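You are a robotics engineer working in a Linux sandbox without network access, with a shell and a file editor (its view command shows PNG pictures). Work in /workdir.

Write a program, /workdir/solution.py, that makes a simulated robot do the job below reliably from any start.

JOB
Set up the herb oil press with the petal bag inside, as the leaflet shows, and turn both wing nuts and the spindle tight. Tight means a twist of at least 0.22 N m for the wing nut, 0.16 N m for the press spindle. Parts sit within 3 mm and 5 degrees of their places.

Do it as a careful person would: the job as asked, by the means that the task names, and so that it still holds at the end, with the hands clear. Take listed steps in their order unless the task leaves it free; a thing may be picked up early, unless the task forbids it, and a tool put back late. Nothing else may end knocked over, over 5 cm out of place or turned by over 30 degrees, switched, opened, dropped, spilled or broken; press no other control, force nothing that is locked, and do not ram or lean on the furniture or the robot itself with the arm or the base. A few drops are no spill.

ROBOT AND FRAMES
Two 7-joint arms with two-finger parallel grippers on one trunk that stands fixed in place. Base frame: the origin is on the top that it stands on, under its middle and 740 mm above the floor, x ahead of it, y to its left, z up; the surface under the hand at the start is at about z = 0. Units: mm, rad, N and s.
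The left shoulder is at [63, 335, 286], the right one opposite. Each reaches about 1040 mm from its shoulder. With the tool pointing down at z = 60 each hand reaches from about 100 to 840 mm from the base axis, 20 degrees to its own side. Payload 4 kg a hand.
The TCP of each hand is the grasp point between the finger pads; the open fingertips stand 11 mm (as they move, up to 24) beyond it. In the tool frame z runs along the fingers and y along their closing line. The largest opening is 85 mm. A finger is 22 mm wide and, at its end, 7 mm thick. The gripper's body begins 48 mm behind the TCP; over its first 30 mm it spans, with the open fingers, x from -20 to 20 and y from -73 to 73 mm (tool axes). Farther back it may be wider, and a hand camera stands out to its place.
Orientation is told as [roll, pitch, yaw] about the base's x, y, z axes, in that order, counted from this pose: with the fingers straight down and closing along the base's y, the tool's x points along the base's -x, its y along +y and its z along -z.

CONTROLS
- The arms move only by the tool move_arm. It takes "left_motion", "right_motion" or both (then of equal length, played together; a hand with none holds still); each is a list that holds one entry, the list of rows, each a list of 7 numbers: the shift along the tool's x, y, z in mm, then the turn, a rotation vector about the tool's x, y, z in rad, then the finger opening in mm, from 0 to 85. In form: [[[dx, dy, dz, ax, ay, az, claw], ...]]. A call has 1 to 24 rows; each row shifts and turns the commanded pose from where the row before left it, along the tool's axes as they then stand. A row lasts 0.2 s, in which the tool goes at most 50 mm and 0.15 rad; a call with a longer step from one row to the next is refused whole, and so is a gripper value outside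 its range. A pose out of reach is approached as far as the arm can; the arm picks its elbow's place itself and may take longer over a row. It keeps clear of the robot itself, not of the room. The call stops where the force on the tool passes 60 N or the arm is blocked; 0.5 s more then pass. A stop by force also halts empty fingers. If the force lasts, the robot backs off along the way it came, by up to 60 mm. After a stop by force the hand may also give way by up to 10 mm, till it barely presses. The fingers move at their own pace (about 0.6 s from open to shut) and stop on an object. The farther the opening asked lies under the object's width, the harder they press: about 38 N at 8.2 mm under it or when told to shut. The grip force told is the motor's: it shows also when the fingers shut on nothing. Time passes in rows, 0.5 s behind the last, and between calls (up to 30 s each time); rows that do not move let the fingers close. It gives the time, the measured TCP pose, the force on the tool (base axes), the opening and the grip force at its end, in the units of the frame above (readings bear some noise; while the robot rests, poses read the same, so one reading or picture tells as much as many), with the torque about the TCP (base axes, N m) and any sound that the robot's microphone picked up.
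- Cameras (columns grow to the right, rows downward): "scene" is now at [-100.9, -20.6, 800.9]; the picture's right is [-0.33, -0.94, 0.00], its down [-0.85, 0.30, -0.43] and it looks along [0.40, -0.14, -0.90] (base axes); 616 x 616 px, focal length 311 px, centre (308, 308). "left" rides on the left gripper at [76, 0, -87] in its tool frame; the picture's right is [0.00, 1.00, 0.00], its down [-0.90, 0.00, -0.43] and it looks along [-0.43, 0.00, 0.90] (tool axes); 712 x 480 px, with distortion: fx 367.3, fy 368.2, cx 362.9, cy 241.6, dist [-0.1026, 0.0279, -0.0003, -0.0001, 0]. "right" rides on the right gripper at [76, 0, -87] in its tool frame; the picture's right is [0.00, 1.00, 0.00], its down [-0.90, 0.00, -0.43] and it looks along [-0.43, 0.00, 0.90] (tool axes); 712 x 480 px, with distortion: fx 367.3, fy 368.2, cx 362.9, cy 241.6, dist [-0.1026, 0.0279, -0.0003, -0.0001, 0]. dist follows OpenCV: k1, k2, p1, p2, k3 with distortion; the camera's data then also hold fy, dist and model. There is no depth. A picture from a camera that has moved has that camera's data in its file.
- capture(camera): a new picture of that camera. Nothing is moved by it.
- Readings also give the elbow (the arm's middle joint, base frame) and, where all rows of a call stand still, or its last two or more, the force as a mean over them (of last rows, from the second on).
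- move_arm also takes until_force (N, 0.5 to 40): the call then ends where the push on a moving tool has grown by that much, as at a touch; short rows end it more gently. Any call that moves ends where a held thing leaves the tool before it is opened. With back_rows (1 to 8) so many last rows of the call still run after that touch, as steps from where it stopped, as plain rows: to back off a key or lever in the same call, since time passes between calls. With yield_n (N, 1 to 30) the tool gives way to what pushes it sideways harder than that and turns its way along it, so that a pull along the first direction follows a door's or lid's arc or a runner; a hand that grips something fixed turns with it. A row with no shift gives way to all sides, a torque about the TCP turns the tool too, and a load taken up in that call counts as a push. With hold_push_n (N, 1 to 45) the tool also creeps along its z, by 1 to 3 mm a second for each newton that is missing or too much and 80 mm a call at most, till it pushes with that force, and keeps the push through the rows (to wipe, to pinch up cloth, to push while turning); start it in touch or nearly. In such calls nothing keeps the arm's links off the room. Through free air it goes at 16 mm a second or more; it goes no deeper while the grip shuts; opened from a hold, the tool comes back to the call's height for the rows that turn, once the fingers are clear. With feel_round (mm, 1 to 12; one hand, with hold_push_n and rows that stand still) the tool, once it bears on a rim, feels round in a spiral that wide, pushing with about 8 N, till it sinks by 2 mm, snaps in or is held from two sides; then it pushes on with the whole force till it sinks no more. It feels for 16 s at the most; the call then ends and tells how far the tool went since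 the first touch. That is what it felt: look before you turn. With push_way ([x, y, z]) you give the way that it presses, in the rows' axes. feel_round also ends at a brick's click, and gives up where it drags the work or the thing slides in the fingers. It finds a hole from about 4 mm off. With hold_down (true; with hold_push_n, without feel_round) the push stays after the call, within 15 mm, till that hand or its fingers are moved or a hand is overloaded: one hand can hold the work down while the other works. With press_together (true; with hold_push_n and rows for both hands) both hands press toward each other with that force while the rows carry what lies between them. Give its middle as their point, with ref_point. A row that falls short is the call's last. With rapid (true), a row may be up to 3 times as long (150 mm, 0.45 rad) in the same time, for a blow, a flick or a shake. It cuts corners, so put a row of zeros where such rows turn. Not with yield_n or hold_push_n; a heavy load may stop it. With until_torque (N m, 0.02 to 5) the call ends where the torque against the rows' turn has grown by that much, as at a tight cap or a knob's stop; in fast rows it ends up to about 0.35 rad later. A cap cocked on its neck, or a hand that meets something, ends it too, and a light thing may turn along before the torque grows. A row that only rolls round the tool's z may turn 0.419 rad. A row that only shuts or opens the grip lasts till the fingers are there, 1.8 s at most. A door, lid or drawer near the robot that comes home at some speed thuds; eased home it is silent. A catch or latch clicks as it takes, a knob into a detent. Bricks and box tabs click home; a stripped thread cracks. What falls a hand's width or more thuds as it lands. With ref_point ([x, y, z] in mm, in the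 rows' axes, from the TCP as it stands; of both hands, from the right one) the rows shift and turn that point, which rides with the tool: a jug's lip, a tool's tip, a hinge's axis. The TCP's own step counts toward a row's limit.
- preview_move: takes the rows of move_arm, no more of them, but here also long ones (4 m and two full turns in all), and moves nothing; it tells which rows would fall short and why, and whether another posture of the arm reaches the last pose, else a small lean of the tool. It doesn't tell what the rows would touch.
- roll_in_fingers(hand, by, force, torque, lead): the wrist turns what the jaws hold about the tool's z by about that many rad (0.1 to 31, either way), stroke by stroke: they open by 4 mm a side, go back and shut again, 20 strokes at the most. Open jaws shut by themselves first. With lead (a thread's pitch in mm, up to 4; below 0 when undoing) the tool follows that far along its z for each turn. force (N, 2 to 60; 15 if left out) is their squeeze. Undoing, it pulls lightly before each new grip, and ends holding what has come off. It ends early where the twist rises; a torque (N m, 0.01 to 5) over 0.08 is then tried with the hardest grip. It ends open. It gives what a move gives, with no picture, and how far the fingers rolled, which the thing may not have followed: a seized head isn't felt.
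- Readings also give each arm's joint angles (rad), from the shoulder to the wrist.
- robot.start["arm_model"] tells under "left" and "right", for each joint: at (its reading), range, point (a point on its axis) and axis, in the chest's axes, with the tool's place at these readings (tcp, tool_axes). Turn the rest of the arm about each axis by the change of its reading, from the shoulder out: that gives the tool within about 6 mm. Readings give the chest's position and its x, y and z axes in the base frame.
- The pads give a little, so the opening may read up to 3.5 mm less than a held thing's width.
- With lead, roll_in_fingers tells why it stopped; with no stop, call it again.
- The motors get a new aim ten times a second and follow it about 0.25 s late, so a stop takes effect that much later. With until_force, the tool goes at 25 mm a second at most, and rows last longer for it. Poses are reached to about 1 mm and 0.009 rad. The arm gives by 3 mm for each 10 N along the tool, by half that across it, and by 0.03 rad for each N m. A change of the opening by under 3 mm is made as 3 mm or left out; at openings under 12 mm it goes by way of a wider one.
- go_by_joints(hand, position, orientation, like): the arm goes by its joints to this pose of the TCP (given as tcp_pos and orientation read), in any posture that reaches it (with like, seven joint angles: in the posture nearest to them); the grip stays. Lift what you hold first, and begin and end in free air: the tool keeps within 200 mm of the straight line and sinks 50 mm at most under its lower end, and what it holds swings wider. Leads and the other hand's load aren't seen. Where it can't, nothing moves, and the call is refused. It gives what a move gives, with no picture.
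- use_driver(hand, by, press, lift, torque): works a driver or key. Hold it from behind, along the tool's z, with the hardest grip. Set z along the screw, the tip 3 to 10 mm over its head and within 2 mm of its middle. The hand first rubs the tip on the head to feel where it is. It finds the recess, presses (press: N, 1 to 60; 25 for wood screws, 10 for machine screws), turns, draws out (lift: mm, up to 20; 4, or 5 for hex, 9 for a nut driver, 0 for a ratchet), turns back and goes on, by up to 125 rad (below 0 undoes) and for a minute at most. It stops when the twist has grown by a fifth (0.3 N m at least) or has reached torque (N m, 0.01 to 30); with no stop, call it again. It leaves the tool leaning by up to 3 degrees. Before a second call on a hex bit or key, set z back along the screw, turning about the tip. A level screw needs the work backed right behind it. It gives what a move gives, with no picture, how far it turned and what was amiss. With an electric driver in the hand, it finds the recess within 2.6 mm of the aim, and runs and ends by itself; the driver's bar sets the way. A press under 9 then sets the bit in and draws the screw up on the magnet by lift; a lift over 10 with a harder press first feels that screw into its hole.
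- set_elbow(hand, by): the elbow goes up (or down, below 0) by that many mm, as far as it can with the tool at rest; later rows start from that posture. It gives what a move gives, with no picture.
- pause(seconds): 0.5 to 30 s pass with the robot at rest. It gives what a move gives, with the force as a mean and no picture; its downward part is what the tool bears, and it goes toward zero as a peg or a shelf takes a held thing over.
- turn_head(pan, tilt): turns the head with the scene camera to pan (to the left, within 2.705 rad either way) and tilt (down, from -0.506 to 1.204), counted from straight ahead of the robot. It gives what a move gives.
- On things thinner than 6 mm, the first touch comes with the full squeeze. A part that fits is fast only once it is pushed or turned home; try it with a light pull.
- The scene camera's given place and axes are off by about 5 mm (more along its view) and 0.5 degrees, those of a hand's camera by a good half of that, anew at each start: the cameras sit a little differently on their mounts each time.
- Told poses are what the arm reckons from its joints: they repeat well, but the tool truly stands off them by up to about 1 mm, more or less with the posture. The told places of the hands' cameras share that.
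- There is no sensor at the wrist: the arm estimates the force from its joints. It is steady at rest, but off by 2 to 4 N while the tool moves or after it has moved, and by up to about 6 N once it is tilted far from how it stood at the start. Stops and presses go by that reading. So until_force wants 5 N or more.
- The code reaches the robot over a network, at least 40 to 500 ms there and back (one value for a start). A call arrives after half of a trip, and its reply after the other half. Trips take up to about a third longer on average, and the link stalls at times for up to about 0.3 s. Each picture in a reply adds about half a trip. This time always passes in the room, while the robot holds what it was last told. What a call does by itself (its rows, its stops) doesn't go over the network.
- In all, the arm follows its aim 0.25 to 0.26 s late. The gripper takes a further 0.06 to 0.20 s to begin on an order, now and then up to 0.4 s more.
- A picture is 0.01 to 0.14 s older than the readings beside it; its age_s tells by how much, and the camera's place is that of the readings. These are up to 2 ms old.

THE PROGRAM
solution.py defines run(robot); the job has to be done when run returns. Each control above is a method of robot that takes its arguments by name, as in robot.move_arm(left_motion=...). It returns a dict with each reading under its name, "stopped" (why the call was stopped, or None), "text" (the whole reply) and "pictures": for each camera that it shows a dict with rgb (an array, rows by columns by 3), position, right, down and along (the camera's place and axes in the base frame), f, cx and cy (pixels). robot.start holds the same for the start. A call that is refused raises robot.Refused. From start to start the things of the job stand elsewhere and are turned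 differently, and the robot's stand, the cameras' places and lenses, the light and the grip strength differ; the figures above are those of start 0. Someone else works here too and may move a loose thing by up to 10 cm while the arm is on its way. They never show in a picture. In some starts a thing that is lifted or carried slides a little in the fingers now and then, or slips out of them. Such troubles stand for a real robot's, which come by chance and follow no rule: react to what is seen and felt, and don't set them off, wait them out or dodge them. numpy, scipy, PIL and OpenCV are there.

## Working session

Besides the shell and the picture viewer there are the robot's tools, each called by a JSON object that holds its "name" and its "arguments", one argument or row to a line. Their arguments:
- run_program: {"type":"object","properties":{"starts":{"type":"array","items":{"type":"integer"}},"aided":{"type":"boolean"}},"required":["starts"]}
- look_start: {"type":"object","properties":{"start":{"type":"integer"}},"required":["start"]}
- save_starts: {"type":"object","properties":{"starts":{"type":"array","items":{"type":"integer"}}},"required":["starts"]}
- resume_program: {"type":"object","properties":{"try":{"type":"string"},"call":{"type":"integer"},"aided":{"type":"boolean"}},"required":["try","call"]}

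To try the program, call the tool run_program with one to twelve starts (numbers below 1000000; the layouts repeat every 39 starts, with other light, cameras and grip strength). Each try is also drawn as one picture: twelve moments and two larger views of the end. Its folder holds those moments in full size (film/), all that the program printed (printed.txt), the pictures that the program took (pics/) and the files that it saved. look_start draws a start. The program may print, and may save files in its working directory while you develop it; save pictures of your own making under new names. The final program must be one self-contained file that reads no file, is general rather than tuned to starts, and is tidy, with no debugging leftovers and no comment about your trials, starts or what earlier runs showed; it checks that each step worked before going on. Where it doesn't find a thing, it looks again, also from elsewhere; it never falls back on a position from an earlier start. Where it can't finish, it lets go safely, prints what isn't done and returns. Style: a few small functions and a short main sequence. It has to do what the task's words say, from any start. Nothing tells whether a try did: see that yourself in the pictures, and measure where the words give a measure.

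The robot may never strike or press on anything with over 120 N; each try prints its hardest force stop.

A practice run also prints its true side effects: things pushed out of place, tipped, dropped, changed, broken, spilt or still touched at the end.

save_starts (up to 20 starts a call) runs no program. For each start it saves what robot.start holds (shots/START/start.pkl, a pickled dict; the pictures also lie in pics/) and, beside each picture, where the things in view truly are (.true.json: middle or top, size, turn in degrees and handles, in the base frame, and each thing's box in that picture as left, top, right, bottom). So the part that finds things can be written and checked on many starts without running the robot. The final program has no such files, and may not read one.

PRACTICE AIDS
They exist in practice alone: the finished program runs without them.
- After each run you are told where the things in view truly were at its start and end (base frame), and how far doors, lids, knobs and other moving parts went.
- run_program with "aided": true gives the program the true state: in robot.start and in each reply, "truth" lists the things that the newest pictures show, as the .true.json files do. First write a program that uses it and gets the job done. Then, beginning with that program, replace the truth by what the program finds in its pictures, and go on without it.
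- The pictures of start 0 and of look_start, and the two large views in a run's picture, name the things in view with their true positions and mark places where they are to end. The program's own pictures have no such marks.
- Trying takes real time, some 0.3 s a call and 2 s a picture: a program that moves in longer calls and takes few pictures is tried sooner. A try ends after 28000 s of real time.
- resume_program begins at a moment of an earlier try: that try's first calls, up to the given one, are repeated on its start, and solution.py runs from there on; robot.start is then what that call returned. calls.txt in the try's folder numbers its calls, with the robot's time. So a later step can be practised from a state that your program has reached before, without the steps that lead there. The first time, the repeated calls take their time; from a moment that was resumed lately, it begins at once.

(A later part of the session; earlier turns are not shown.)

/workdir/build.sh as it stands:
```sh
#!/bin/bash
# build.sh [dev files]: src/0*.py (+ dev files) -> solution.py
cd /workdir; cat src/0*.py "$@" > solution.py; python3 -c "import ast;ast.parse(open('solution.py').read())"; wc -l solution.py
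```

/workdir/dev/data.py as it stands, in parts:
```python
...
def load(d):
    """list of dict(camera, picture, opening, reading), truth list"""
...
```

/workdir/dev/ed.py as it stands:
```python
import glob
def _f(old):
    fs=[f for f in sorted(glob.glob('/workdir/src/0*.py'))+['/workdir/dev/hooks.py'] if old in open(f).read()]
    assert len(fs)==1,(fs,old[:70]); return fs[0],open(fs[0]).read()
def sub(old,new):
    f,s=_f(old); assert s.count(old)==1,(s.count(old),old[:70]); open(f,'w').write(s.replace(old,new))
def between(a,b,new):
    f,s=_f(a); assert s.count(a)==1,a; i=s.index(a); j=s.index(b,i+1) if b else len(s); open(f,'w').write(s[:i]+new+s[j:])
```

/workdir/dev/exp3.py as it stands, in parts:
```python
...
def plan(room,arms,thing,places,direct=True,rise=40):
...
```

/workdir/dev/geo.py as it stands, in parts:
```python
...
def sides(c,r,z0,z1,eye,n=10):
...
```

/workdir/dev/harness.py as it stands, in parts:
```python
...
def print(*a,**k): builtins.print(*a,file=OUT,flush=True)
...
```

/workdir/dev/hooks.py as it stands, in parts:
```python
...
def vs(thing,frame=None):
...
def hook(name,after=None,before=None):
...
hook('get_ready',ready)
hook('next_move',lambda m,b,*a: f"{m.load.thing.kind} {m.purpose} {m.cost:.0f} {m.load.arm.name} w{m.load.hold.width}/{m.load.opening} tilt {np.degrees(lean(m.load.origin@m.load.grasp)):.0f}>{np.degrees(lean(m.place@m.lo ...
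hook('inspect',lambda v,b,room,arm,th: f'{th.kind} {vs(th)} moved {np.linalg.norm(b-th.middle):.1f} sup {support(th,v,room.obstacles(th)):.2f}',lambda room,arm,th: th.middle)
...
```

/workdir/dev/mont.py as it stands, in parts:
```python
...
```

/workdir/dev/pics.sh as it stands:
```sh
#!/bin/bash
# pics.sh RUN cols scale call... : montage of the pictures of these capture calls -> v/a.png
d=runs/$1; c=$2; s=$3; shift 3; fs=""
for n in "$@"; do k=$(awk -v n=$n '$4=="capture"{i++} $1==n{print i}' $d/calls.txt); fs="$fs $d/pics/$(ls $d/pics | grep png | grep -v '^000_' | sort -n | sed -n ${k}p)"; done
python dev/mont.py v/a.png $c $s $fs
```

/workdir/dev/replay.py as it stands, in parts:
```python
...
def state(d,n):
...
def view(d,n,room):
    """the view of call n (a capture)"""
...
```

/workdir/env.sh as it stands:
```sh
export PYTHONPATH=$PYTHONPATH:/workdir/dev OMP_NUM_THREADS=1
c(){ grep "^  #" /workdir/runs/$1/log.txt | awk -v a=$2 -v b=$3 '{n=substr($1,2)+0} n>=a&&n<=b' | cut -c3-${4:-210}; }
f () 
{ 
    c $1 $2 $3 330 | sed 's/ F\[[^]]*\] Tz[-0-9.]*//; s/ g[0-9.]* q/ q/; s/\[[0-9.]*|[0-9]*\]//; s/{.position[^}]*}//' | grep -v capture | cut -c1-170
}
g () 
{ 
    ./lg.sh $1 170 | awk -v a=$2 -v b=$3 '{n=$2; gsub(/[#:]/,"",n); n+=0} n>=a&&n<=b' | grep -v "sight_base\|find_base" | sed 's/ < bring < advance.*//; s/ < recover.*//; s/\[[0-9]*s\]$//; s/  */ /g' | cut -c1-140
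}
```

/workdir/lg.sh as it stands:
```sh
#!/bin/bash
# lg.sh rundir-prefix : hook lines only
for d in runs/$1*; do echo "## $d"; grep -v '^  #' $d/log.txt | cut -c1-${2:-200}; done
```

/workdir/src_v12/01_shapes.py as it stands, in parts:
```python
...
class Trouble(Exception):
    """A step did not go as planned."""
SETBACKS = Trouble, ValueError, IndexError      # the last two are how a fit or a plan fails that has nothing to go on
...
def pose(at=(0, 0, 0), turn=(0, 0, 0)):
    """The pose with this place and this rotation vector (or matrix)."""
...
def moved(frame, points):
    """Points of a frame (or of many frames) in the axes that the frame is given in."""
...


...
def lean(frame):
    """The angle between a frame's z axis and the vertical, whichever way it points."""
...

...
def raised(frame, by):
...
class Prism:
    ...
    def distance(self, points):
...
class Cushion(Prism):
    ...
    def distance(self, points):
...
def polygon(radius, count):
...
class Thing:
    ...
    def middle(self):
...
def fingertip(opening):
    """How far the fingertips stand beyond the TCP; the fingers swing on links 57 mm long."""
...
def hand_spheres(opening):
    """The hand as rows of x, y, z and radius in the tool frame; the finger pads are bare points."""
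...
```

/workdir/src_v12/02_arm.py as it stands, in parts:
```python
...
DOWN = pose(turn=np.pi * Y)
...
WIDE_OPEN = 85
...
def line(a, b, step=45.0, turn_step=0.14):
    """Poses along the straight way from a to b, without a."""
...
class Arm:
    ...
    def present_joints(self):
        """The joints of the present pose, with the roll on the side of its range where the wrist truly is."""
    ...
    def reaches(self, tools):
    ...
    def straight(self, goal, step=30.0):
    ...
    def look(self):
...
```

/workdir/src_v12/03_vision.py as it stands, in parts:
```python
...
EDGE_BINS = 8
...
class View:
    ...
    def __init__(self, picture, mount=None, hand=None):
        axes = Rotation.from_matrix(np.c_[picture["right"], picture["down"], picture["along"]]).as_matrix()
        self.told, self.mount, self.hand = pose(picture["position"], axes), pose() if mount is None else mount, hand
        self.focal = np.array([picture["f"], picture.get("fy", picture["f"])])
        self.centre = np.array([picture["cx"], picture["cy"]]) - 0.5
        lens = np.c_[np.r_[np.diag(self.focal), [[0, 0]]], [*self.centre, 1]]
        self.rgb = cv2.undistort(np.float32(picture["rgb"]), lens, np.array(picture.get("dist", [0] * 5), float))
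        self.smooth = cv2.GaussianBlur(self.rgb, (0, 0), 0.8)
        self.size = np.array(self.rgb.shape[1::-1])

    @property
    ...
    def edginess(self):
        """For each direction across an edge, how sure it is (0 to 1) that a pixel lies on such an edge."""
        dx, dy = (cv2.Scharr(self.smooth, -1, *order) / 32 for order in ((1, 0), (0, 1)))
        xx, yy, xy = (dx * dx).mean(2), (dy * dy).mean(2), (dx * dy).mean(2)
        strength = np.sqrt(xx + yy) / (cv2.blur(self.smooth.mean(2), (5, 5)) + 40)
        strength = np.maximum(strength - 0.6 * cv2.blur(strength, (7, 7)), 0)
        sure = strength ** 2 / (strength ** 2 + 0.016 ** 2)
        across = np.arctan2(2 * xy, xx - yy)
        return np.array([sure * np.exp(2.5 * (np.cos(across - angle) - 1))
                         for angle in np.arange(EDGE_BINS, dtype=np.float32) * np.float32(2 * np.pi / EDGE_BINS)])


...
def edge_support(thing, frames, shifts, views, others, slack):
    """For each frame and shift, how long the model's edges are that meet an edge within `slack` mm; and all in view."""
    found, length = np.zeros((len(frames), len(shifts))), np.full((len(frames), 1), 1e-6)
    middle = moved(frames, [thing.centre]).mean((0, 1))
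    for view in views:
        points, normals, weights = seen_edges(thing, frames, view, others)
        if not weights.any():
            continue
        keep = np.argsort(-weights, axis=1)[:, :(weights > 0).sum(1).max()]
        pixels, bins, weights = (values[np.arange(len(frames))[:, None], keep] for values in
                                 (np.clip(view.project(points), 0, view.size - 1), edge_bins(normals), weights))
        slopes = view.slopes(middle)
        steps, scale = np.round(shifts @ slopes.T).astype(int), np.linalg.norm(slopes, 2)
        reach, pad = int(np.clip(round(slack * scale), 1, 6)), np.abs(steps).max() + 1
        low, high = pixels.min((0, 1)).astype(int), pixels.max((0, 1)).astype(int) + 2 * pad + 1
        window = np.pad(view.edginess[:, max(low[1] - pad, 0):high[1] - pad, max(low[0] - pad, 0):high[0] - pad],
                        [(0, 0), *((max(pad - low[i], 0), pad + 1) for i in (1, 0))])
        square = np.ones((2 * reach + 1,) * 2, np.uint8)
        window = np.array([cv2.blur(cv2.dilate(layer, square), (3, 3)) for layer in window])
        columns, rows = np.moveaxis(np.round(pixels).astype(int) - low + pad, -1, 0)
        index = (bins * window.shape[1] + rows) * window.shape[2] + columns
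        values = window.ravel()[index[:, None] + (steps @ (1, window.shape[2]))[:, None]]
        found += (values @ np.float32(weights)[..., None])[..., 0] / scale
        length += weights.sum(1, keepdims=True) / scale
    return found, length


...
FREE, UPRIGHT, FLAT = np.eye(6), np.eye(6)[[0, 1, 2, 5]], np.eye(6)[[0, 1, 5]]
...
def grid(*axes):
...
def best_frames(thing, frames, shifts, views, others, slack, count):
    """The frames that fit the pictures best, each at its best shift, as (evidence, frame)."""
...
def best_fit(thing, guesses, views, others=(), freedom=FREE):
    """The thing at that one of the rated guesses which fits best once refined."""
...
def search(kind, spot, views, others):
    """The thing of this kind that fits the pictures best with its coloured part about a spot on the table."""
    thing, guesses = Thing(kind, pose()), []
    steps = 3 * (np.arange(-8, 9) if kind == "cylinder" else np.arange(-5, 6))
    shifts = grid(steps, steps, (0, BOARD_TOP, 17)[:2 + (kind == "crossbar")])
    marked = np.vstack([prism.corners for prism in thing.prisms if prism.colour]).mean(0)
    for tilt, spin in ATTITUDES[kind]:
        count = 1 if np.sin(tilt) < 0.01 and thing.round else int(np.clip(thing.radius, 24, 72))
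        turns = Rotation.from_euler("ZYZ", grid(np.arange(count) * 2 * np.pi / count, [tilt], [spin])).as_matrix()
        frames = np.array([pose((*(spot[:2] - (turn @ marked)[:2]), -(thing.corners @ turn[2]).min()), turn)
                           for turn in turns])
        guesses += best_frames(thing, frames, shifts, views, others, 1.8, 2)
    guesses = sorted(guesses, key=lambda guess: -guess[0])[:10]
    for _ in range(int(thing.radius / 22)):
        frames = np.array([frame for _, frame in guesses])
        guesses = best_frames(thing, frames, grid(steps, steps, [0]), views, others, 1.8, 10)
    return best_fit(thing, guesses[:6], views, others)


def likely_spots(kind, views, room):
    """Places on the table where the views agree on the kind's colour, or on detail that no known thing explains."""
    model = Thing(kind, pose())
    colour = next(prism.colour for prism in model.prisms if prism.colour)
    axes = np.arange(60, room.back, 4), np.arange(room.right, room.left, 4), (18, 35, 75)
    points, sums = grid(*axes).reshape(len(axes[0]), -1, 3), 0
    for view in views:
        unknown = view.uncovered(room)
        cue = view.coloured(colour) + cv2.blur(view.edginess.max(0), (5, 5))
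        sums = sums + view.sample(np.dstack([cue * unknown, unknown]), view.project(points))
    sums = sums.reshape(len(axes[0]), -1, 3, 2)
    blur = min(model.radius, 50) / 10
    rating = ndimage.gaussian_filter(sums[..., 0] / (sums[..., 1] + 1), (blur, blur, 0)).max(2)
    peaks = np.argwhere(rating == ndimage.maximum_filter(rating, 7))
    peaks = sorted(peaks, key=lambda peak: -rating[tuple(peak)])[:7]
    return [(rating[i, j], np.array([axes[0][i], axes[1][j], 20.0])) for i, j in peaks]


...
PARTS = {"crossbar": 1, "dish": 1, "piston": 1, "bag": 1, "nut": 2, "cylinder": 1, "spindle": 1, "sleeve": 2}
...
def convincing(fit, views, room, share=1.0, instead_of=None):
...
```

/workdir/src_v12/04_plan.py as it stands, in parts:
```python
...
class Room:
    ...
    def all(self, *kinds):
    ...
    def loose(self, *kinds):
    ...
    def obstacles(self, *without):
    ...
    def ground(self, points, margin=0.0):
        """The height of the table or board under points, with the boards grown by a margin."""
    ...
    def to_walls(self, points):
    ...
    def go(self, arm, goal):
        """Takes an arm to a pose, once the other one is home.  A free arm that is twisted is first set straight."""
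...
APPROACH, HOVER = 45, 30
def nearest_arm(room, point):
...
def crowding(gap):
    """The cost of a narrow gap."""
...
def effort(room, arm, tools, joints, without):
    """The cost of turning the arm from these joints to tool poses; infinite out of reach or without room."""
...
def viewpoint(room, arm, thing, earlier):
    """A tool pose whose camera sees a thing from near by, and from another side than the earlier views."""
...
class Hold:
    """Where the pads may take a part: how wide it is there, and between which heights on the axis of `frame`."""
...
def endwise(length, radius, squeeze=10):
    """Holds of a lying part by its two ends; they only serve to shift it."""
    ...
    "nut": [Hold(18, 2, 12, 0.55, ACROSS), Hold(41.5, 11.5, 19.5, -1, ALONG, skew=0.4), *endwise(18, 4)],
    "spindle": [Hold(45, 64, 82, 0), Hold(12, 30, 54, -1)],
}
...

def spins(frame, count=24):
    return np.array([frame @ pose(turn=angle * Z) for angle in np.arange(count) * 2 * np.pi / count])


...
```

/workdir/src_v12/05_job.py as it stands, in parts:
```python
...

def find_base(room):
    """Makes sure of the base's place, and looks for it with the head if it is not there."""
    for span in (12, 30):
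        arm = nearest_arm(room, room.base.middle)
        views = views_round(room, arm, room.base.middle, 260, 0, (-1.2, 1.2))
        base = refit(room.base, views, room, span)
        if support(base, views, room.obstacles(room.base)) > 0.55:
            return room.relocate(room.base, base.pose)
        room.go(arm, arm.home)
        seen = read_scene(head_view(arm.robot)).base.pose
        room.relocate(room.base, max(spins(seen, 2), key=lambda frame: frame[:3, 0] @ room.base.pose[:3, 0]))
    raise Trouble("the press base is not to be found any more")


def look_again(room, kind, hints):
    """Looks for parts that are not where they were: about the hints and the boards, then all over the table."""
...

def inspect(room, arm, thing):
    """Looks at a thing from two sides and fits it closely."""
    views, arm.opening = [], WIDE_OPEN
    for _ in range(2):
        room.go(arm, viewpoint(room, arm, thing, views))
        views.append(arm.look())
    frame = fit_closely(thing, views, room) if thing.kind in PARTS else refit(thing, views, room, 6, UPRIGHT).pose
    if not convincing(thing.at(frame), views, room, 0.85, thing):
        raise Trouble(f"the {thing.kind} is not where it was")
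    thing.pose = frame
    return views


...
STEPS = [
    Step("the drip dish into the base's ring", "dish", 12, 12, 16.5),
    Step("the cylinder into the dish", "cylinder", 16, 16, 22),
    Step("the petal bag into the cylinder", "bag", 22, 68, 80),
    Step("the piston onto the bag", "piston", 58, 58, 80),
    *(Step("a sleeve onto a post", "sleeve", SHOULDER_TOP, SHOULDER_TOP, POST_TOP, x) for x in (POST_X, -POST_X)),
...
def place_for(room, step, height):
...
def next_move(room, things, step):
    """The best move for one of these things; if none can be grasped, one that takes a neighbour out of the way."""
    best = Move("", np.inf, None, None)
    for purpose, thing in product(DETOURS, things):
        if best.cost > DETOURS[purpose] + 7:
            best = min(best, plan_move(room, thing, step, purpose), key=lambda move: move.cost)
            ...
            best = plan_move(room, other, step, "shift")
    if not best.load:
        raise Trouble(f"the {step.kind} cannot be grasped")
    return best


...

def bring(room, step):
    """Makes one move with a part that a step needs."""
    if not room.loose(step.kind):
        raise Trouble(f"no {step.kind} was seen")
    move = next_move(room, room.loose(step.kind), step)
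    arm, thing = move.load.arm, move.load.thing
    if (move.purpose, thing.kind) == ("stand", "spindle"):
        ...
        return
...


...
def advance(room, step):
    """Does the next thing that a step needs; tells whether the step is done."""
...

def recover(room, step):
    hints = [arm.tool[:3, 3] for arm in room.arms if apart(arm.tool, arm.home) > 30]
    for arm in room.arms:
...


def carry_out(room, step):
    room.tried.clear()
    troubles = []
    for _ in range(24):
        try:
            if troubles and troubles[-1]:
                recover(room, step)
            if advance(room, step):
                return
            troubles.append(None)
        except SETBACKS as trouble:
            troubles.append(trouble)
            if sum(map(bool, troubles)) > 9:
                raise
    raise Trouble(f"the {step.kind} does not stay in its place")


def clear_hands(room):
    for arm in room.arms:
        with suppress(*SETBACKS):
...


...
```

View /workdir/v/a.png

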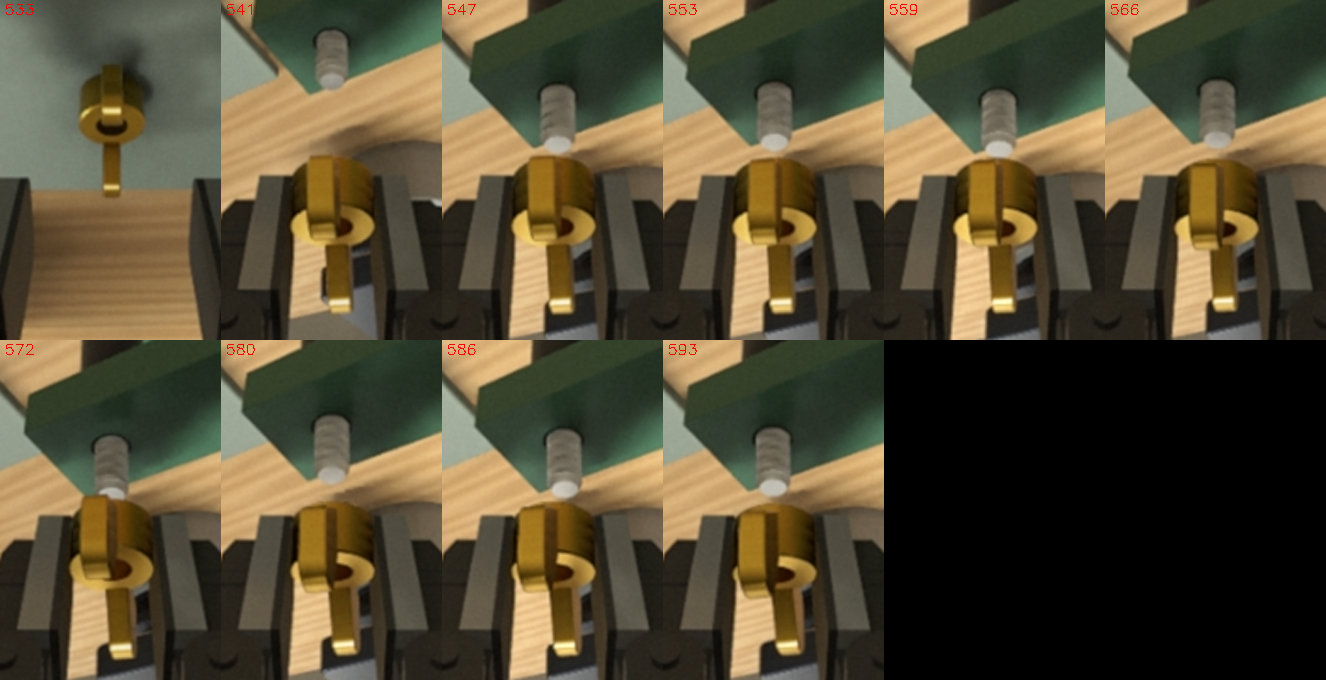

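```bash
cd /workdir && cat > dev/caps.py <<'E'
"""caps.py RUN a b: capture calls of an unhooked run with the tool's place"""
import sys,glob,json,numpy as np
d='runs/'+sys.argv[1]; a,b=map(int,sys.argv[2:4]); L=[l.split() for l in open(d+'/calls.txt')]; caps=[l for l in L if len(l)>3 and l[3]=='capture']
fs=sorted([f for f in glob.glob(d+'/pics/*.json') if '/000_' not in f and 'true' not in f],key=lambda f:int(f.split('/')[-1].split('_')[0]))
T=np.array([[0,1,0],[-.9,0,-.43],[-.43,0,.9]]).T; out=[]
for c,f in zip(caps,fs):
    if a<=int(c[0])<=b:
        j=json.load(open(f)); R=np.c_[j['right'],j['down'],j['along']]@np.linalg.inv(T); p=(np.array(j['position'])-R@[76,0,-87]).round().astype(int)
        out.append(f"{c[0]}{f.split('_')[-1][0]}({p[0]},{p[1]},{p[2]})")
print(' '.join(out))
E
python dev/caps.py 038_start2002 330 560; echo; python dev/caps.py 038_start2009 400 700
```

```text
330l(331,35,67) 334l(350,28,66) 344r(359,-27,65) 353r(338,40,87) 367l(322,62,82) 371l(331,42,82) 374l(330,54,100) 382l(238,-77,217) 389l(237,-79,152) 394r(378,-476,179) 397r(283,-531,151) 399r(282,-506,83) 406r(239,-145,192) 416r(238,-139,179) 418r(304,-305,67) 420r(309,-307,67) 423r(314,-353,64) 437r(457,-468,53) 447r(455,-482,51) 450r(439,-468,57) 453r(451,-455,69) 460r(238,-217,195) 469r(237,-216,202) 510r(238,-216,200) 515r(304,-432,65) 517r(319,-446,65) 526r(305,-476,67) 539r(336,43,64) 548r(355,48,62) 550r(335,39,64) 553r(329,56,78)

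402r(220,-363,94) 409r(241,-227,213) 415r(243,-226,191) 423r(252,-238,144) 425r(387,-370,79) 428r(394,-389,81) 431r(394,-379,100) 439r(237,-82,217) 446r(237,-80,174) 448r(287,-497,150) 451r(336,-499,137) 453r(281,-506,82) 462r(237,-145,188) 469r(237,-138,176) 474r(385,-459,65) 477r(392,-438,65) 481r(424,-478,67) 496r(237,-149,259) 498r(237,-149,259) 504l(243,96,312) 508l(345,73,313) 512l(313,173,312) 516r(278,-468,313) 518r(381,-447,312) 520r(312,-369,312) 523r(350,-494,312) 525r(454,-475,312) 527r(386,-396,312) 529r(381,-455,64) 532r(373,-436,64) 537r(409,-481,63) 556r(238,-149,260) 558r(238,-149,258) 564l(243,97,313) 568l(344,74,313) 572l(314,173,312) 576r(279,-468,313) 578r(381,-448,311) 580r(311,-369,312) 583r(371,-507,312) 585r(474,-488,312) 587r(407,-409,312) 589r(426,-488,58) 593r(418,-469,58) 596r(443,-470,72) 604r(324,56,68) 614l(321,61,65) 618l(341,52,65) 623l(364,72,67) 638l(342,121,65) 650r(324,100,69) 652r(323,95,66) 654r(329,112,78) 661r(237,-218,194) 668r(237,-218,201)
```

```bash
cd /workdir && python dev/caps.py 038_start2002 200 345; python dev/caps.py 038_start2002 554 910; awk '$1>=200 && $1<=345 && $4!="move_arm" && $4!="capture" {printf "%s:%s ",$1,$4}' runs/038_start2002/calls.txt
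```

```text
204l(235,-147,159) 210r(312,-394,81) 212r(332,-394,82) 215r(330,-396,101) 223r(239,-215,218) 229r(239,-213,196) 239r(242,-210,153) 241r(219,-335,74) 245r(212,-355,80) 248r(221,-342,93) 256r(244,-81,211) 262r(248,-84,191) 268r(248,-84,192) 274r(248,-86,191) 280r(246,-83,191) 286r(250,-87,192) 291r(337,36,75) 302r(238,-147,259) 304r(237,-147,258) 307l(342,107,312) 311l(303,203,312) 315r(271,-143,312) 317r(286,-39,312) 319r(189,-79,312) 322r(278,-465,312) 324r(380,-444,312) 326r(312,-366,313) 330l(331,35,67) 334l(350,28,66) 344r(359,-27,65)
561r(239,-76,195) 570r(238,-77,202) 609r(238,-78,200) 613r(561,-504,112) 616r(568,-514,78) 623r(237,-147,260) 625r(237,-147,258) 628l(340,106,313) 632l(303,203,312) 636r(277,-465,313) 638r(380,-444,311) 640r(311,-367,312) 643r(366,-547,313) 645r(469,-541,312) 647r(412,-454,312) 653r(237,-146,259) 655r(237,-145,258) 658l(341,105,313) 662l(303,204,312) 666r(278,-466,312) 668r(380,-445,312) 670r(311,-366,312) 673r(366,-493,312) 675r(469,-474,311) 677r(399,-395,312) 679r(568,-500,107) 685r(550,-563,144) 693r(237,-147,260) 695r(237,-147,259) 698l(338,106,312) 702l(304,204,313) 706r(277,-465,313) 708r(380,-445,311) 710r(312,-366,312) 713r(363,-566,311) 715r(469,-565,312) 717r(415,-475,312) 723r(235,-147,259) 725r(237,-146,259) 728l(341,106,312) 732l(304,203,313) 736r(278,-464,312) 738r(380,-445,311) 740r(311,-367,312) 743r(368,-512,312) 745r(471,-497,312) 747r(407,-415,312) 753r(236,-147,259) 755r(237,-147,258) 758l(339,107,312) 762l(303,204,313) 766r(365,-460,312) 768r(466,-429,312) 770r(389,-358,312) 773r(278,-464,312) 775r(380,-445,312) 777r(311,-367,312) 783r(237,-147,257) 787r(237,-146,259) 790l(340,107,313) 794l(303,204,312) 798r(274,-415,313) 800r(371,-374,312) 802r(288,-312,312) 805r(278,-465,313) 807r(380,-444,311) 809r(311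,-367,312) 815r(237,-147,259) 817r(237,-146,258) 820l(341,107,311) 824l(304,204,312) 828r(275,-413,311) 830r(371,-374,312) 832r(288,-311,311) 835r(278,-466,313) 837r(380,-445,312) 839r(311,-366,312) 845r(237,-146,260) 849r(237,-147,259) 852l(341,106,311) 856l(303,204,313) 860r(275,-414,312) 862r(372,-373,312) 864r(287,-311,312) 867r(278,-465,312) 869r(380,-444,312) 871r(311,-366,311) 877r(237,-146,260) 879r(237,-146,259) 882l(340,106,313) 886l(303,204,313) 890r(275,-415,313) 892r(370,-374,311) 894r(287,-311,312) 897r(277,-465,312) 899r(380,-444,312) 901r(312,-367,312)
205:set_elbow 213:set_elbow 221:set_elbow 243:set_elbow 246:set_elbow 300:set_elbow 332:set_elbow 335:set_elbow 340:set_elbow 
```

```bash
cd /workdir && dev/pics.sh 038_start2002 4 0.45 324 397 418 437 447 515 517 526 613 616 645 679
```

```text
(no output)
```

View /workdir/v/a.png

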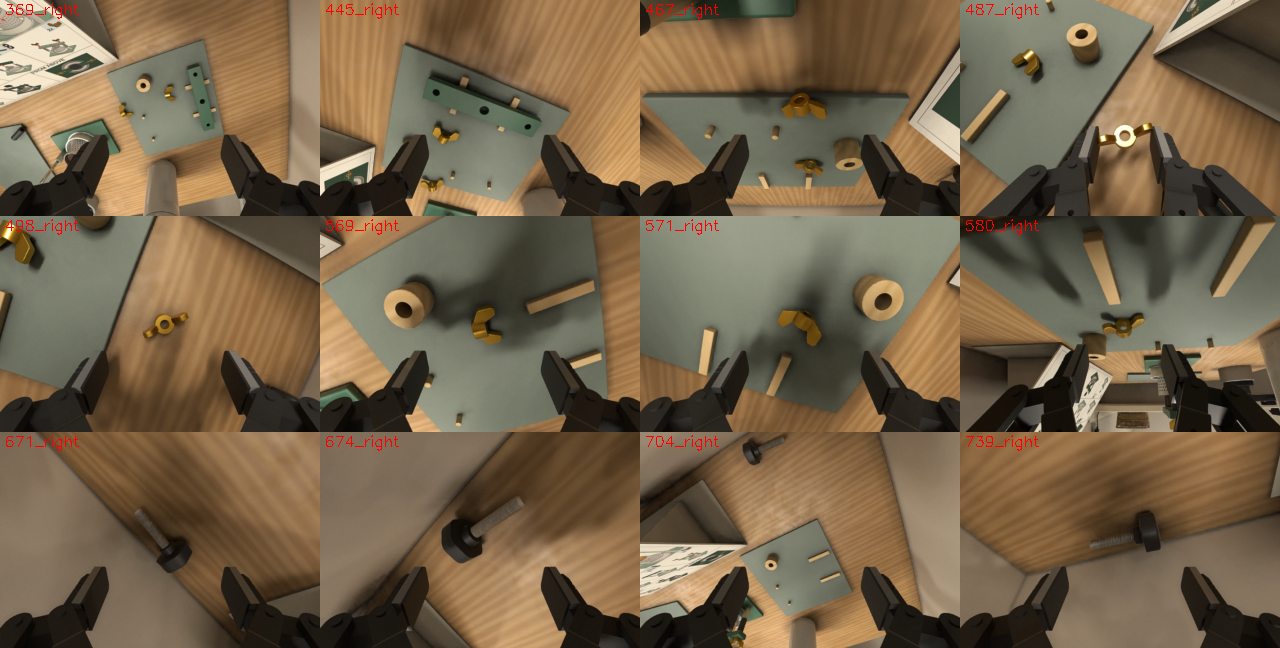

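```bash
cd /workdir && python dev/caps.py 038_start2002 1 200 | tr ' ' '\n' | grep r | tr '\n' ' '; dev/pics.sh 038_start2002 4 0.45 33 35 210 212 215 241 245 248
```

```text
32r(283,-473,312) 34r(386,-455,312) 36r(320,-376,311) 38r(237,-148,200) 40r(237,-148,198) 42r(237,-148,199) 44r(237,-148,199) 46r(203,93,97) 48r(209,102,98) 53r(212,86,91) 60r(280,-146,83) 67r(280,-146,94) 108r(284,25,72) 111r(299,40,72) 120r(237,-148,258) 122r(237,-147,259) 148r(278,-463,313) 150r(380,-445,311) 152r(311,-367,312) 154r(325,90,70) 156r(310,104,74) 159r(320,117,94) 167r(239,-146,151) 174r(238,-146,151) 176r(399,107,106) 178r(378,115,71) 
```

View /workdir/v/a.png

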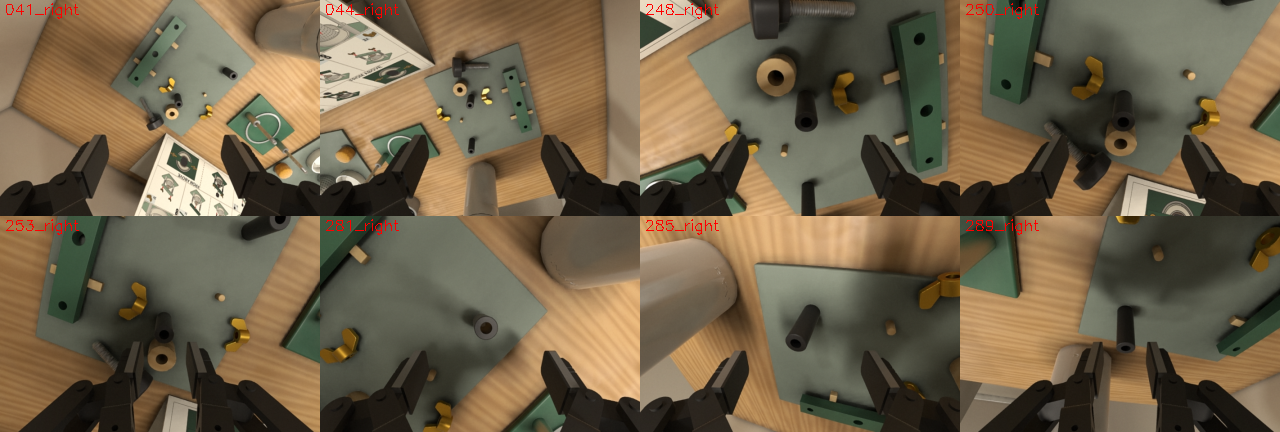

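```bash
cd /workdir && . ./env.sh && python dev/caps.py 038_start2009 700 1100 | tr ' ' '\n' | grep -v ",31[0-9])\|,2[56][0-9])" | tr '\n' ' '; ls -d runs/*start20 runs/*start59 runs/*start98 2>/dev/null; g 032_start98 330 640 | grep "next_move\|TROUB\|====" | cut -c1-120; cat /tmp/e5.py | head -30; cat dev/lib.py | head -30
```

```text
709r(238,-218,200) 714r(321,-312,103) 716r(312,-308,102) 719r(327,-336,94) 729r(323,59,82) runs/023_start20
runs/030_start59
runs/032_start98
next_move #343 nut stand 27 right w41.5/57.5 tilt 38>52 to [330. 52. 9.] 
next_move #348 nut stand 26 right w41.5/57.5 tilt 45>45 to [330. 52. 9.] 
next_move #368 nut fit 5 right w18/34 tilt 0>0 to [ 239. -219. 132.] 
next_move #373 nut fit 4 right w18/34 tilt 0>0 to [ 239. -219. 132.] 
carry_out #429 ==== nut done t=984.2 real=1108 
next_move #429 nut shift 39 right w41.5/49.5 tilt 11>11 to [ 444. -448. 9.] 
next_move #437 spindle shift 27 right w45/61 tilt 7>12 to [ 461. -455. 5.] 
next_move #437 spindle shift 27 right w45/61 tilt 7>12 to [ 461. -455. 5.] 
next_move #456 nut shift 37 right w41.5/57.5 tilt 7>8 to [320. 46. 18.] 
next_move #462 nut shift 36 right w41.5/57.5 tilt 4>7 to [320. 46. 18.] 
next_move #480 nut stand 21 left w41.5/57.5 tilt 45>45 to [330. 112. 9.] 
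next_move #489 nut stand 22 left w41.5/57.5 tilt 45>45 to [330. 112. 9.] 
next_move #514 nut fit 5 left w18/34 tilt 1>0 to [239. -79. 131.] 
next_move #521 nut fit 3 left w18/34 tilt 0>0 to [239. -79. 131.] 
carry_out #576 ==== nut done t=1352.2 real=1561 
next_move #576 spindle stand 14 right w45/61 tilt 26>45 to [ 359. -388. 9.] 
next_move #588 spindle stand 15 right w45/61 tilt 23>53 to [ 359. -389. 9.] 
next_move #611 spindle fit 2 right w45/61 tilt 0>0 to [ 239. -148. 120.] 
next_move #618 spindle fit 1 right w45/61 tilt 0>0 to [ 239. -148. 120.] 
from replay import *
import time
d='/workdir/runs/036_start68'
room,step=state(d,565); L=log(d)
for a in room.arms: a.reading=L[565][2]; a.opening=85
arm=room.arms[0]
for goal in (arm.home, pose((238,-148,260),2*Z)@DOWN):
    t0=time.time(); W=room.way(arm,goal); print(len(W),round(time.time()-t0,1),[(w[:3,3].round().astype(int).tolist(),round(np.degrees(lean(w)))) for w in W[:12:2]], np.degrees(lean(pointing_down(arm.tool))))
# planning for lying nuts
nut=Thing('nut',pose())
for r in pickle.load(open('/tmp/wing.pkl','rb'))[::4]:
    d,c=r['file']; room,step=state(d,c); t=min(room.loose('nut'),key=lambda t:np.linalg.norm(t.middle-r['t']['centre'])); t.pose=r['fit']
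    try: m=next_move(room,[t],step)
    except Trouble as e: print(r['name'],e); continue
    T=m.load.origin@m.load.grasp; F=m.load.origin; low=-np.sign(F[2,0]); lo=moved(inverse(T)@F,[(low*20.6,0,9.2),(low*20.6,0,20.6)])-(0,0,fingertip(41.5))
    print(r['out'],r['name'],m.purpose,round(m.cost),m.load.hold.width,m.load.opening,f"p{np.degrees(np.arcsin(abs(T[2,0]))):.0f} roll{np.degrees(np.arcsin(abs(T[2,1]))):.0f} x{lo[:,0].round()} d{-lo[:,2].round()}")
"""dev: the program's sources as a module, plus drawing"""
import glob,sys,time
sys.path.insert(0,'/workdir/dev')
exec(compile(''.join(open(f).read() for f in sorted(glob.glob('/workdir/src/0*.py'))),'/tmp/lib_src.py','exec'))
open('/tmp/lib_src.py','w').write(''.join(open(f).read() for f in sorted(glob.glob('/workdir/src/0*.py'))))
from data import load,surveys,log
np.set_printoptions(precision=2,suppress=True,linewidth=200); cv2.setNumThreads(1)
def tool_of(r,h): return pose(r[h+'_tcp_pos'],Rotation.from_euler('xyz',r[h+'_orientation']).as_matrix())@DOWN
def views_of(shots,mounts):
    return [View(s['picture'],mounts.get(s['camera']),None if s['camera']=='scene' else hand_model(tool_of(s['reading'],s['camera']),s['reading'][s['camera']+'_opening'])) for s in shots]
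def draw(view,things,focus=None,size=300,others=(),label='',half=None):
    if focus is None: s=1; c=view.size/2; W,H=view.size
    else:
        c=view.project(focus.middle); h=half or np.linalg.norm(view.slopes(focus.middle),2)*focus.radius*1.15; s=size/2/h; W=H=size
    M=np.array([[s,0,W/2-s*c[0]],[0,s,H/2-s*c[1]]]); im=cv2.warpAffine(view.rgb[...,::-1].copy(),M,(int(W),int(H)),flags=cv2.INTER_CUBIC)
    im=(255*(np.clip(im,0,255)/255.)**.75).astype('u1')
    for t in things:
        P,n,w=seen_edges(t,t.pose[None],view,[o for o in others if o is not t])
        for p in view.project(P[w>0])@M[:,:2].T+M[:,2]: cv2.circle(im,(int(p[0]*4),int(p[1]*4)),3,(255,0,255),-1,cv2.LINE_AA,2)
    cv2.putText(im,label,(2,12),0,.42,(0,0,0),3);cv2.putText(im,label,(2,12),0,.42,(0,255,255),1)
    return im
def sheet(ims,cols,out='/workdir/v/a.png'):
    ims=list(ims); H=max(i.shape[0] for i in ims);W=max(i.shape[1] for i in ims)
    ims=[cv2.copyMakeBorder(i,0,H-i.shape[0],0,W-i.shape[1],0) for i in ims]
    while len(ims)%cols: ims.append(ims[0]*0)
    cv2.imwrite(out,np.vstack([np.hstack(ims[i:i+cols]) for i in range(0,len(ims),cols)]))
```

```bash
cd /workdir && . ./env.sh && cat > /tmp/ed13.py <<'E'
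from ed import sub,between
# memory
sub('''        self.rgb = cv2.undistort(np.float32(picture["rgb"]), lens, np.array(picture.get("dist", [0] * 5), float))
        self.smooth = cv2.GaussianBlur(self.rgb, (0, 0), 0.8)
        self.size = np.array(self.rgb.shape[1::-1])
''','''        rgb = cv2.undistort(np.float32(picture["rgb"]), lens, np.array(picture.get("dist", [0] * 5), float))
        self.smooth, self.size = cv2.GaussianBlur(rgb, (0, 0), 0.8), np.array(rgb.shape[1::-1])
''')
sub('''        """For each direction across an edge, how sure it is (0 to 1) that a pixel lies on such an edge."""''',
    '''        """For each direction across an edge, how sure it is (0 to 255) that a pixel lies on such an edge."""''')
sub('''        return np.array([sure * np.exp(2.5 * (np.cos(across - angle) - 1))
                         for angle in np.arange(EDGE_BINS, dtype=np.float32) * np.float32(2 * np.pi / EDGE_BINS)])
''','''        return np.uint8([255 * sure * np.exp(2.5 * (np.cos(across - 2 * np.pi * i / EDGE_BINS) - 1)) + 0.5
                         for i in range(EDGE_BINS)])
''')
sub('''cv2.blur(cv2.dilate(layer, square), (3, 3)) for layer in window])''','''cv2.blur(cv2.dilate(layer, square) / np.float32(255), (3, 3)) for layer in window])''')
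sub('''cv2.blur(view.edginess.max(0), (5, 5))''','''cv2.blur(view.edginess.max(0) / np.float32(255), (5, 5))''')
between('def carry_out(room, step):','def clear_hands','''def carry_out(room, step):
    """Works at a step till it is done, and recovers from troubles on the way."""
    room.tried.clear()
    troubles, troubled = 0, False
    for _ in range(30):
        try:
            if troubled:
                recover(room, step)
            if advance(room, step):
                return
            troubled = False
        except SETBACKS:
            troubles, troubled = troubles + 1, True
            if troubles > 11:
                raise
    raise Trouble(f"the {step.kind} does not stay in its place")


''')
# a part that is let go in the press
sub('''def inspect(room, arm, thing):
    """Looks at a thing from two sides and fits it closely."""
    views, arm.opening = [], WIDE_OPEN
    for _ in range(2):
        room.go(arm, viewpoint(room, arm, thing, views))
        views.append(arm.look())
''','''def close_views(room, arm, thing):
    """Pictures of a thing from two sides."""
    views, arm.opening = [], WIDE_OPEN
    for _ in range(2):
        room.go(arm, viewpoint(room, arm, thing, views))
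        views.append(arm.look())
    return views


def inspect(room, arm, thing):
    """Looks at a thing from near by and fits it closely."""
    views = close_views(room, arm, thing)
''')
sub('''def recover(room, step):
    hints''','''def found_in_press(room, thing, step):
    """Looks whether a part that was last known above a step's place stands there, at any height."""
    if np.linalg.norm((thing.middle - place_for(room, step, 0)[:3, 3])[:2]) > 15:
        return False
    views, others = close_views(room, nearest_arm(room, thing.middle), thing), room.obstacles(thing)
    frames = np.vstack([spins(place_for(room, step, height), 1 if thing.round else 36 if step.pitch else 2)
                        for height in np.arange(step.seat, step.mouth, 3)])
    guesses = best_frames(thing, frames, grid(*[(-1, 0, 1)] * 3), views, others, 1, 3)
    fit = best_fit(thing, guesses, views, others, UPRIGHT)
    found = convincing(fit, views, room, 1, thing)
    thing.pose = fit.pose if found else thing.pose
    return found


def recover(room, step):
    """Frees the hands, and finds out where the base and the step's parts are now."""
    hints''')
sub('''    find_base(room)
    look_again(room, step.kind, hints)
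''','''    find_base(room)
    if not any(found_in_press(room, thing, step) for thing in room.loose(step.kind)):
        look_again(room, step.kind, hints)
''')
# knob faces
sub('''    "spindle": [Hold(45, 64, 82, 0), Hold(12, 30, 54, -1)],''','''    "spindle": [Hold(45, 64, 82, 0), Hold(12, 30, 54, -1),
                *(replace(hold, low=11, frame=raised(hold.frame, 64)) for hold in endwise(19, 21))],''')
# pushing
sub('''def spins(frame, count=24):''','''PUSH = 55


def ways_out(room, thing):
    """The level directions in which a part can be pushed without meeting anything, each with a cost."""
    skin, ways = moved(thing.pose, thing.skin()), np.pad(polygon(1, 16), ((0, 0), (0, 1)))
    paths = skin + np.linspace(0, PUSH, 8)[:, None, None, None] * ways[:, None]
    gaps = np.minimum(distance(room.obstacles(thing), paths, 50.0), room.to_walls(paths) / 2).min(-1)
    free = (gaps.min(0) > np.minimum(gaps[0] - 1, 3)) & (room.ground(paths) < paths[..., 2] + 4).all((0, 2))
    return zip(ways[free], (50 - gaps[-1, free]) / 4)


def plan_push(room, thing):
    """How shut fingers push a part toward open ground, as (cost, arm, tool behind the part, direction)."""
    skin, spheres, best = moved(thing.pose, thing.skin()), hand_spheres(0), (np.inf, None, None, None)
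    for (way, cost), arm in product(ways_out(room, thing), room.arms):
        behind = thing.middle + way * (((skin - thing.middle) @ way).min() - 17)
        tools = np.array([frame @ pose(turn=tilt * Y) @ DOWN @ pose(-fingertip(0) * Z) for tilt in (0, -0.35, 0.35)
                          for frame in spins(pose((*behind[:2], 0), np.arctan2(way[1], way[0]) * Z), 8)])
        tools[:, 2, 3] += max(skin[:, 2].min(), room.ground(behind[None], 15)[0]) + 4 + 11 * np.sin(lean(tools))
        down = np.array([raised(tools, by) for by in (0, 10, 25, APPROACH)])
        along = np.array([pose(by * way) @ tools for by in np.linspace(0, PUSH, 5)])
        own = (thing.distance(moved(down, spheres[:, :3])) - spheres[:, 3]).min((0, 2))
        clear, above = np.min(room.gaps(arm, np.concatenate([down, along]), spheres, thing), 1)
        costs = cost + crowding(clear) + crowding(2 * own) + crowding(4 * above)
        costs += effort(room, arm, tools, arm.present_joints(), thing)
        costs[~arm.reaches(along[-1])] = np.inf
        best = min(best, (costs.min(), arm, tools[costs.argmin()], way), key=lambda plan: plan[0])
    return best


def spins(frame, count=24):''')
sub('''    if not best.load:
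        raise Trouble(f"the {step.kind} cannot be grasped")
    return best
''','''    return best
''')
sub('''def bring(room, step):
    """Makes one move with a part that a step needs."""
    if not room.loose(step.kind):
        raise Trouble(f"no {step.kind} was seen")
    move = next_move(room, room.loose(step.kind), step)
''','''def push_clear(room, thing):
    """Pushes a part that no grasp reaches out of its tight spot, and finds it again."""
    inspect(room, nearest_arm(room, thing.middle), thing)
    _, arm, tool, way = plan_push(room, thing)
    if not arm:
        raise Trouble(f"the {thing.kind} cannot be grasped")
    arm.opening = 0
    room.go(arm, raised(tool, APPROACH))
    if not arm.move(line(arm.tool, tool, 5), until_force=8):
        arm.move(line(arm.tool, pose(PUSH * way) @ tool, 4), until_force=8)
    arm.straight(raised(arm.tool, APPROACH), 15)
    room.things.remove(thing)
    look_again(room, thing.kind, [arm.tool[:3, 3]])


def bring(room, step):
    """Makes one move with a part that a step needs."""
    if not room.loose(step.kind):
        raise Trouble(f"no {step.kind} was seen")
    move = next_move(room, room.loose(step.kind), step)
    if not move.load:
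        return push_clear(room, room.loose(step.kind)[0])
''')
sub('''{m.load.thing.kind} {m.purpose}''','''{m.load.thing.kind} {m.purpose}''')
sub('''to {m.place[:3,3].round()}")''','''to {m.place[:3,3].round()}" if m.load else 'none')
hook('plan_push',lambda r,b,room,th: f'{th.kind} {r[0]:.0f} {r[1] and (r[1].name,r[2][:3,3],np.degrees(lean(r[2])).round(),r[3])}')
hook('found_in_press',lambda r,b,room,th,step: f'{r} {vs(th)}' if r or R[0].n>b else None,lambda *a: R[0].n)''')
E
python /tmp/ed13.py && sed -i 's/view\.rgb\[/view.smooth[/' dev/lib.py && ./build.sh
cat > /tmp/e6.py <<'E'
from replay import *
def tell(m):
    if not m.load: return 'none'
    T=m.load.origin@m.load.grasp
    return f'{m.load.thing.kind} {m.purpose} {m.cost:.0f} {m.load.arm.name} w{m.load.hold.width}/{m.load.opening} tilt{np.degrees(lean(T)):.0f} at{T[:3,3].round()} to{m.place[:3,3].round()}'
room,step=state('/workdir/runs/032_start98',456); print(room.back,room.right,room.left)
nut=room.loose('nut')[0]; t0=time.time()
print(nut.middle,tell(next_move(room,[nut],step)),round(time.time()-t0)); t0=time.time()
c,arm,tool,way=plan_push(room,nut); print('push',c,arm.name,tool[:3,3],np.degrees(lean(tool)),tool[:3,1],way,round(time.time()-t0),[ (t.kind,t.pose[:3,3].round()) for t in room.all('holder')])
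room.things.remove(nut); sp=room.loose('spindle')[0]
for yaw in (0,0.12,0.5,1.57,-1.57,3.14):
  for x in (616,600,580):
    way=pose(turn=yaw*Z)[:3,:3]@Y     # from the tip to the knob
    R=pose(turn=yaw*Z)@pose(turn=-np.pi/2*X); sp.pose=pose((x,-500,22))@R@pose(-73*Z)
    over=moved(sp.pose,sp.corners)[:,0].max()-639; sp.pose=pose(-max(over,0)*X)@sp.pose; t0=time.time()
    print(yaw,x,sp.middle.round(),tell(next_move(room,[sp],STEPS[-1])),round(time.time()-t0))
E
python /tmp/e6.py
```

```text
1902 solution.py
640.0 -738.0 440.0
[ 324.03 -391.65   17.81] none 2Traceback (most recent call last):
  File "/tmp/e6.py", line 9, in <module>
    c,arm,tool,way=plan_push(room,nut); print('push',c,arm.name,tool[:3,3],np.degrees(lean(tool)),tool[:3,1],way,round(time.time()-t0),[ (t.kind,t.pose[:3,3].round()) for t in room.all('holder')])
                                                       ^^^^^^^^
AttributeError: 'NoneType' object has no attribute 'name'
```

```bash
cd /workdir && . ./env.sh && cat > /tmp/e7.py <<'E'
from replay import *
room,step=state('/workdir/runs/032_start98',456); thing=room.loose('nut')[0]; arm=room.arms[1]
print(thing.pose[:3].round(2),room.all('holder')[0].pose[:3,3], [(t.kind,t.middle.round()) for t in room.loose(*PARTS)])
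skin, spheres = moved(thing.pose, thing.skin()), hand_spheres(0); print(skin[:,2].min())
for way,cost in ways_out(room,thing):
        behind = thing.middle + way * (((skin - thing.middle) @ way).min() - 17)
        tools = np.array([frame @ pose(turn=tilt * Y) @ DOWN @ pose(-fingertip(0) * Z) for tilt in (0, -0.35, 0.35)
                          for frame in spins(pose((*behind[:2], 0), np.arctan2(way[1], way[0]) * Z), 8)])
        tools[:, 2, 3] += max(skin[:, 2].min(), room.ground(behind[None], 15)[0]) + 4 + 11 * np.sin(lean(tools))
        down = np.array([raised(tools, by) for by in (0, 10, 25, APPROACH)])
        along = np.array([pose(by * way) @ tools for by in np.linspace(0, PUSH, 5)])
        own = (thing.distance(moved(down, spheres[:, :3])) - spheres[:, 3]).min((0, 2))
        clear, above = np.min(room.gaps(arm, np.concatenate([down, along]), spheres, thing), 1)
        print(way,round(cost),behind.round(),clear.max().round(1),own.max().round(1),above.max().round(1),effort(room, arm, tools, arm.present_joints(), thing).min().round(1))
E
python /tmp/e7.py; dev/pics.sh 038_start2009 3 0.6 474 714 716
```

```text
[[   0.56   -0.16    0.81  314.92]
 [   0.79   -0.19   -0.58 -385.13]
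 [   0.25    0.97    0.02   17.62]] [ 359.18 -388.06    9.  ] [('nut', array([ 324., -392.,   18.])), ('spindle', array([ 481., -488.,   15.]))]
8.774246636735434
[0.38 0.92 0.  ] 9 [ 309. -428.   18.] 4.8 -4.0 4.0 1.0
[0. 1. 0.] 4 [ 324. -431.   18.] 8.9 -4.0 4.0 0.8
[-0.38  0.92  0.  ] 9 [ 338. -425.   18.] 7.6 -4.0 4.0 0.9
[-0.92  0.38  0.  ] 12 [ 352. -403.   18.] -4.5 -4.0 4.0 0.8
[-1.  0.  0.] 8 [ 361. -392.   18.] -6.7 -4.0 4.0 0.9
[-0.92 -0.38  0.  ] 3 [ 360. -377.   18.] -5.3 -4.0 4.0 0.9
[-0.71 -0.71  0.  ] 6 [ 351. -364.   18.] -3.8 -4.0 4.0 1.0
[-0.38 -0.92  0.  ] 9 [ 338. -357.   18.] 4.8 -4.0 4.0 1.0
```

View /workdir/v/a.png

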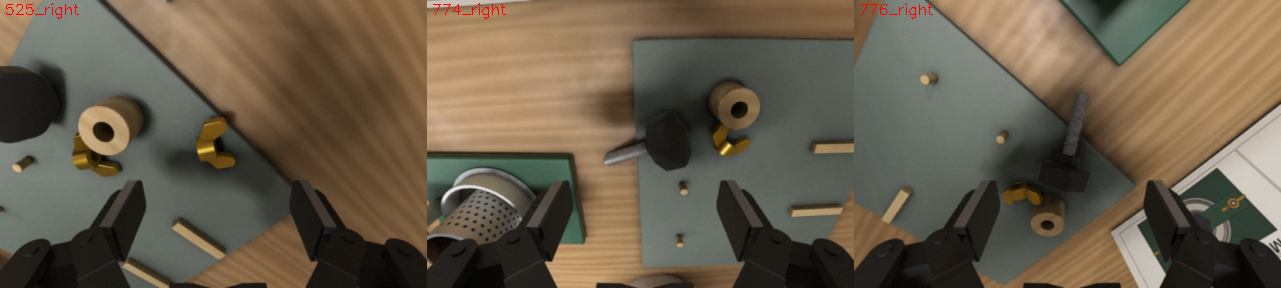

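```bash
cd /workdir && . ./env.sh && python - <<'E'
from ed import sub
sub("own = (thing.distance(moved(down, spheres[:, :3])) - spheres","own = (thing.distance(moved(down, spheres[:, :3]), 50.0) - spheres")
E
python /tmp/e6.py
```

```text
640.0 -738.0 440.0
[ 324.03 -391.65   17.81] none 2
push 6.483727467822092 right [ 324.03 -439.13   39.46] 20.053522829578817 [-1.  0.  0.] [0. 1. 0.] 1 [('holder', array([ 359., -388.,    9.]))]
0 616 [ 616. -532.   22.] none 3
0 600 [ 600. -532.   22.] spindle shift 35 right w19/35 tilt15 at[ 594. -500.   59.] to[290. 119.  14.] 5
0 580 [ 580. -532.   22.] spindle stand 24 right w45/61 tilt28 at[ 574. -506.   41.] to[ 359. -388.    9.] 1
0.12 616 [ 620. -532.   22.] spindle shift 36 right w19/35 tilt23 at[ 607. -501.   57.] to[333. 101.  14.] 2
0.12 600 [ 604. -532.   22.] spindle stand 33 right w12/28 tilt28 at[ 596. -522.   44.] to[ 359. -388.    9.] 3
0.12 580 [ 584. -532.   22.] spindle stand 21 right w45/61 tilt28 at[ 575. -494.   37.] to[ 359. -388.    9.] 1
0.5 616 [ 615. -529.   22.] spindle shift 35 right w45/53 tilt19 at[ 590. -492.   38.] to[ 507. -461.    5.] 3
0.5 600 [ 615. -529.   22.] spindle shift 35 right w45/53 tilt19 at[ 590. -492.   38.] to[ 507. -461.    5.] 3
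0.5 580 [ 596. -529.   22.] spindle stand 26 right w45/61 tilt23 at[ 581. -503.   42.] to[ 359. -388.    9.] 9
1.57 616 [ 598. -500.   22.] spindle stand 18 right w45/61 tilt34 at[ 560. -504.   36.] to[ 359. -388.    9.] 1
1.57 600 [ 598. -500.   22.] spindle stand 18 right w45/61 tilt34 at[ 560. -504.   36.] to[ 359. -388.    9.] 1
1.57 580 [ 598. -500.   22.] spindle stand 18 right w45/61 tilt34 at[ 560. -504.   36.] to[ 359. -388.    9.] 1
-1.57 616 [ 584. -500.   22.] spindle shift 33 right w12/28 tilt8 at[ 580. -500.   41.] to[263.  72.  14.] 6
-1.57 600 [ 568. -500.   22.] spindle shift 31 right w12/28 tilt0 at[ 569. -500.   41.] to[ 461. -455.    5.] 7
-1.57 580 [ 548. -500.   22.] spindle shift 30 right w45/61 tilt8 at[ 578. -500.   39.] to[ 461. -455.    5.] 7
3.14 616 [ 616. -468.   22.] none 3
3.14 600 [ 600. -468.   22.] spindle shift 35 right w19/35 tilt15 at[ 594. -500.   59.] to[281.  49.  14.] 6
3.14 580 [ 580. -468.   22.] spindle stand 18 right w45/61 tilt34 at[ 576. -506.   36.] to[ 359. -388.    9.] 2
```

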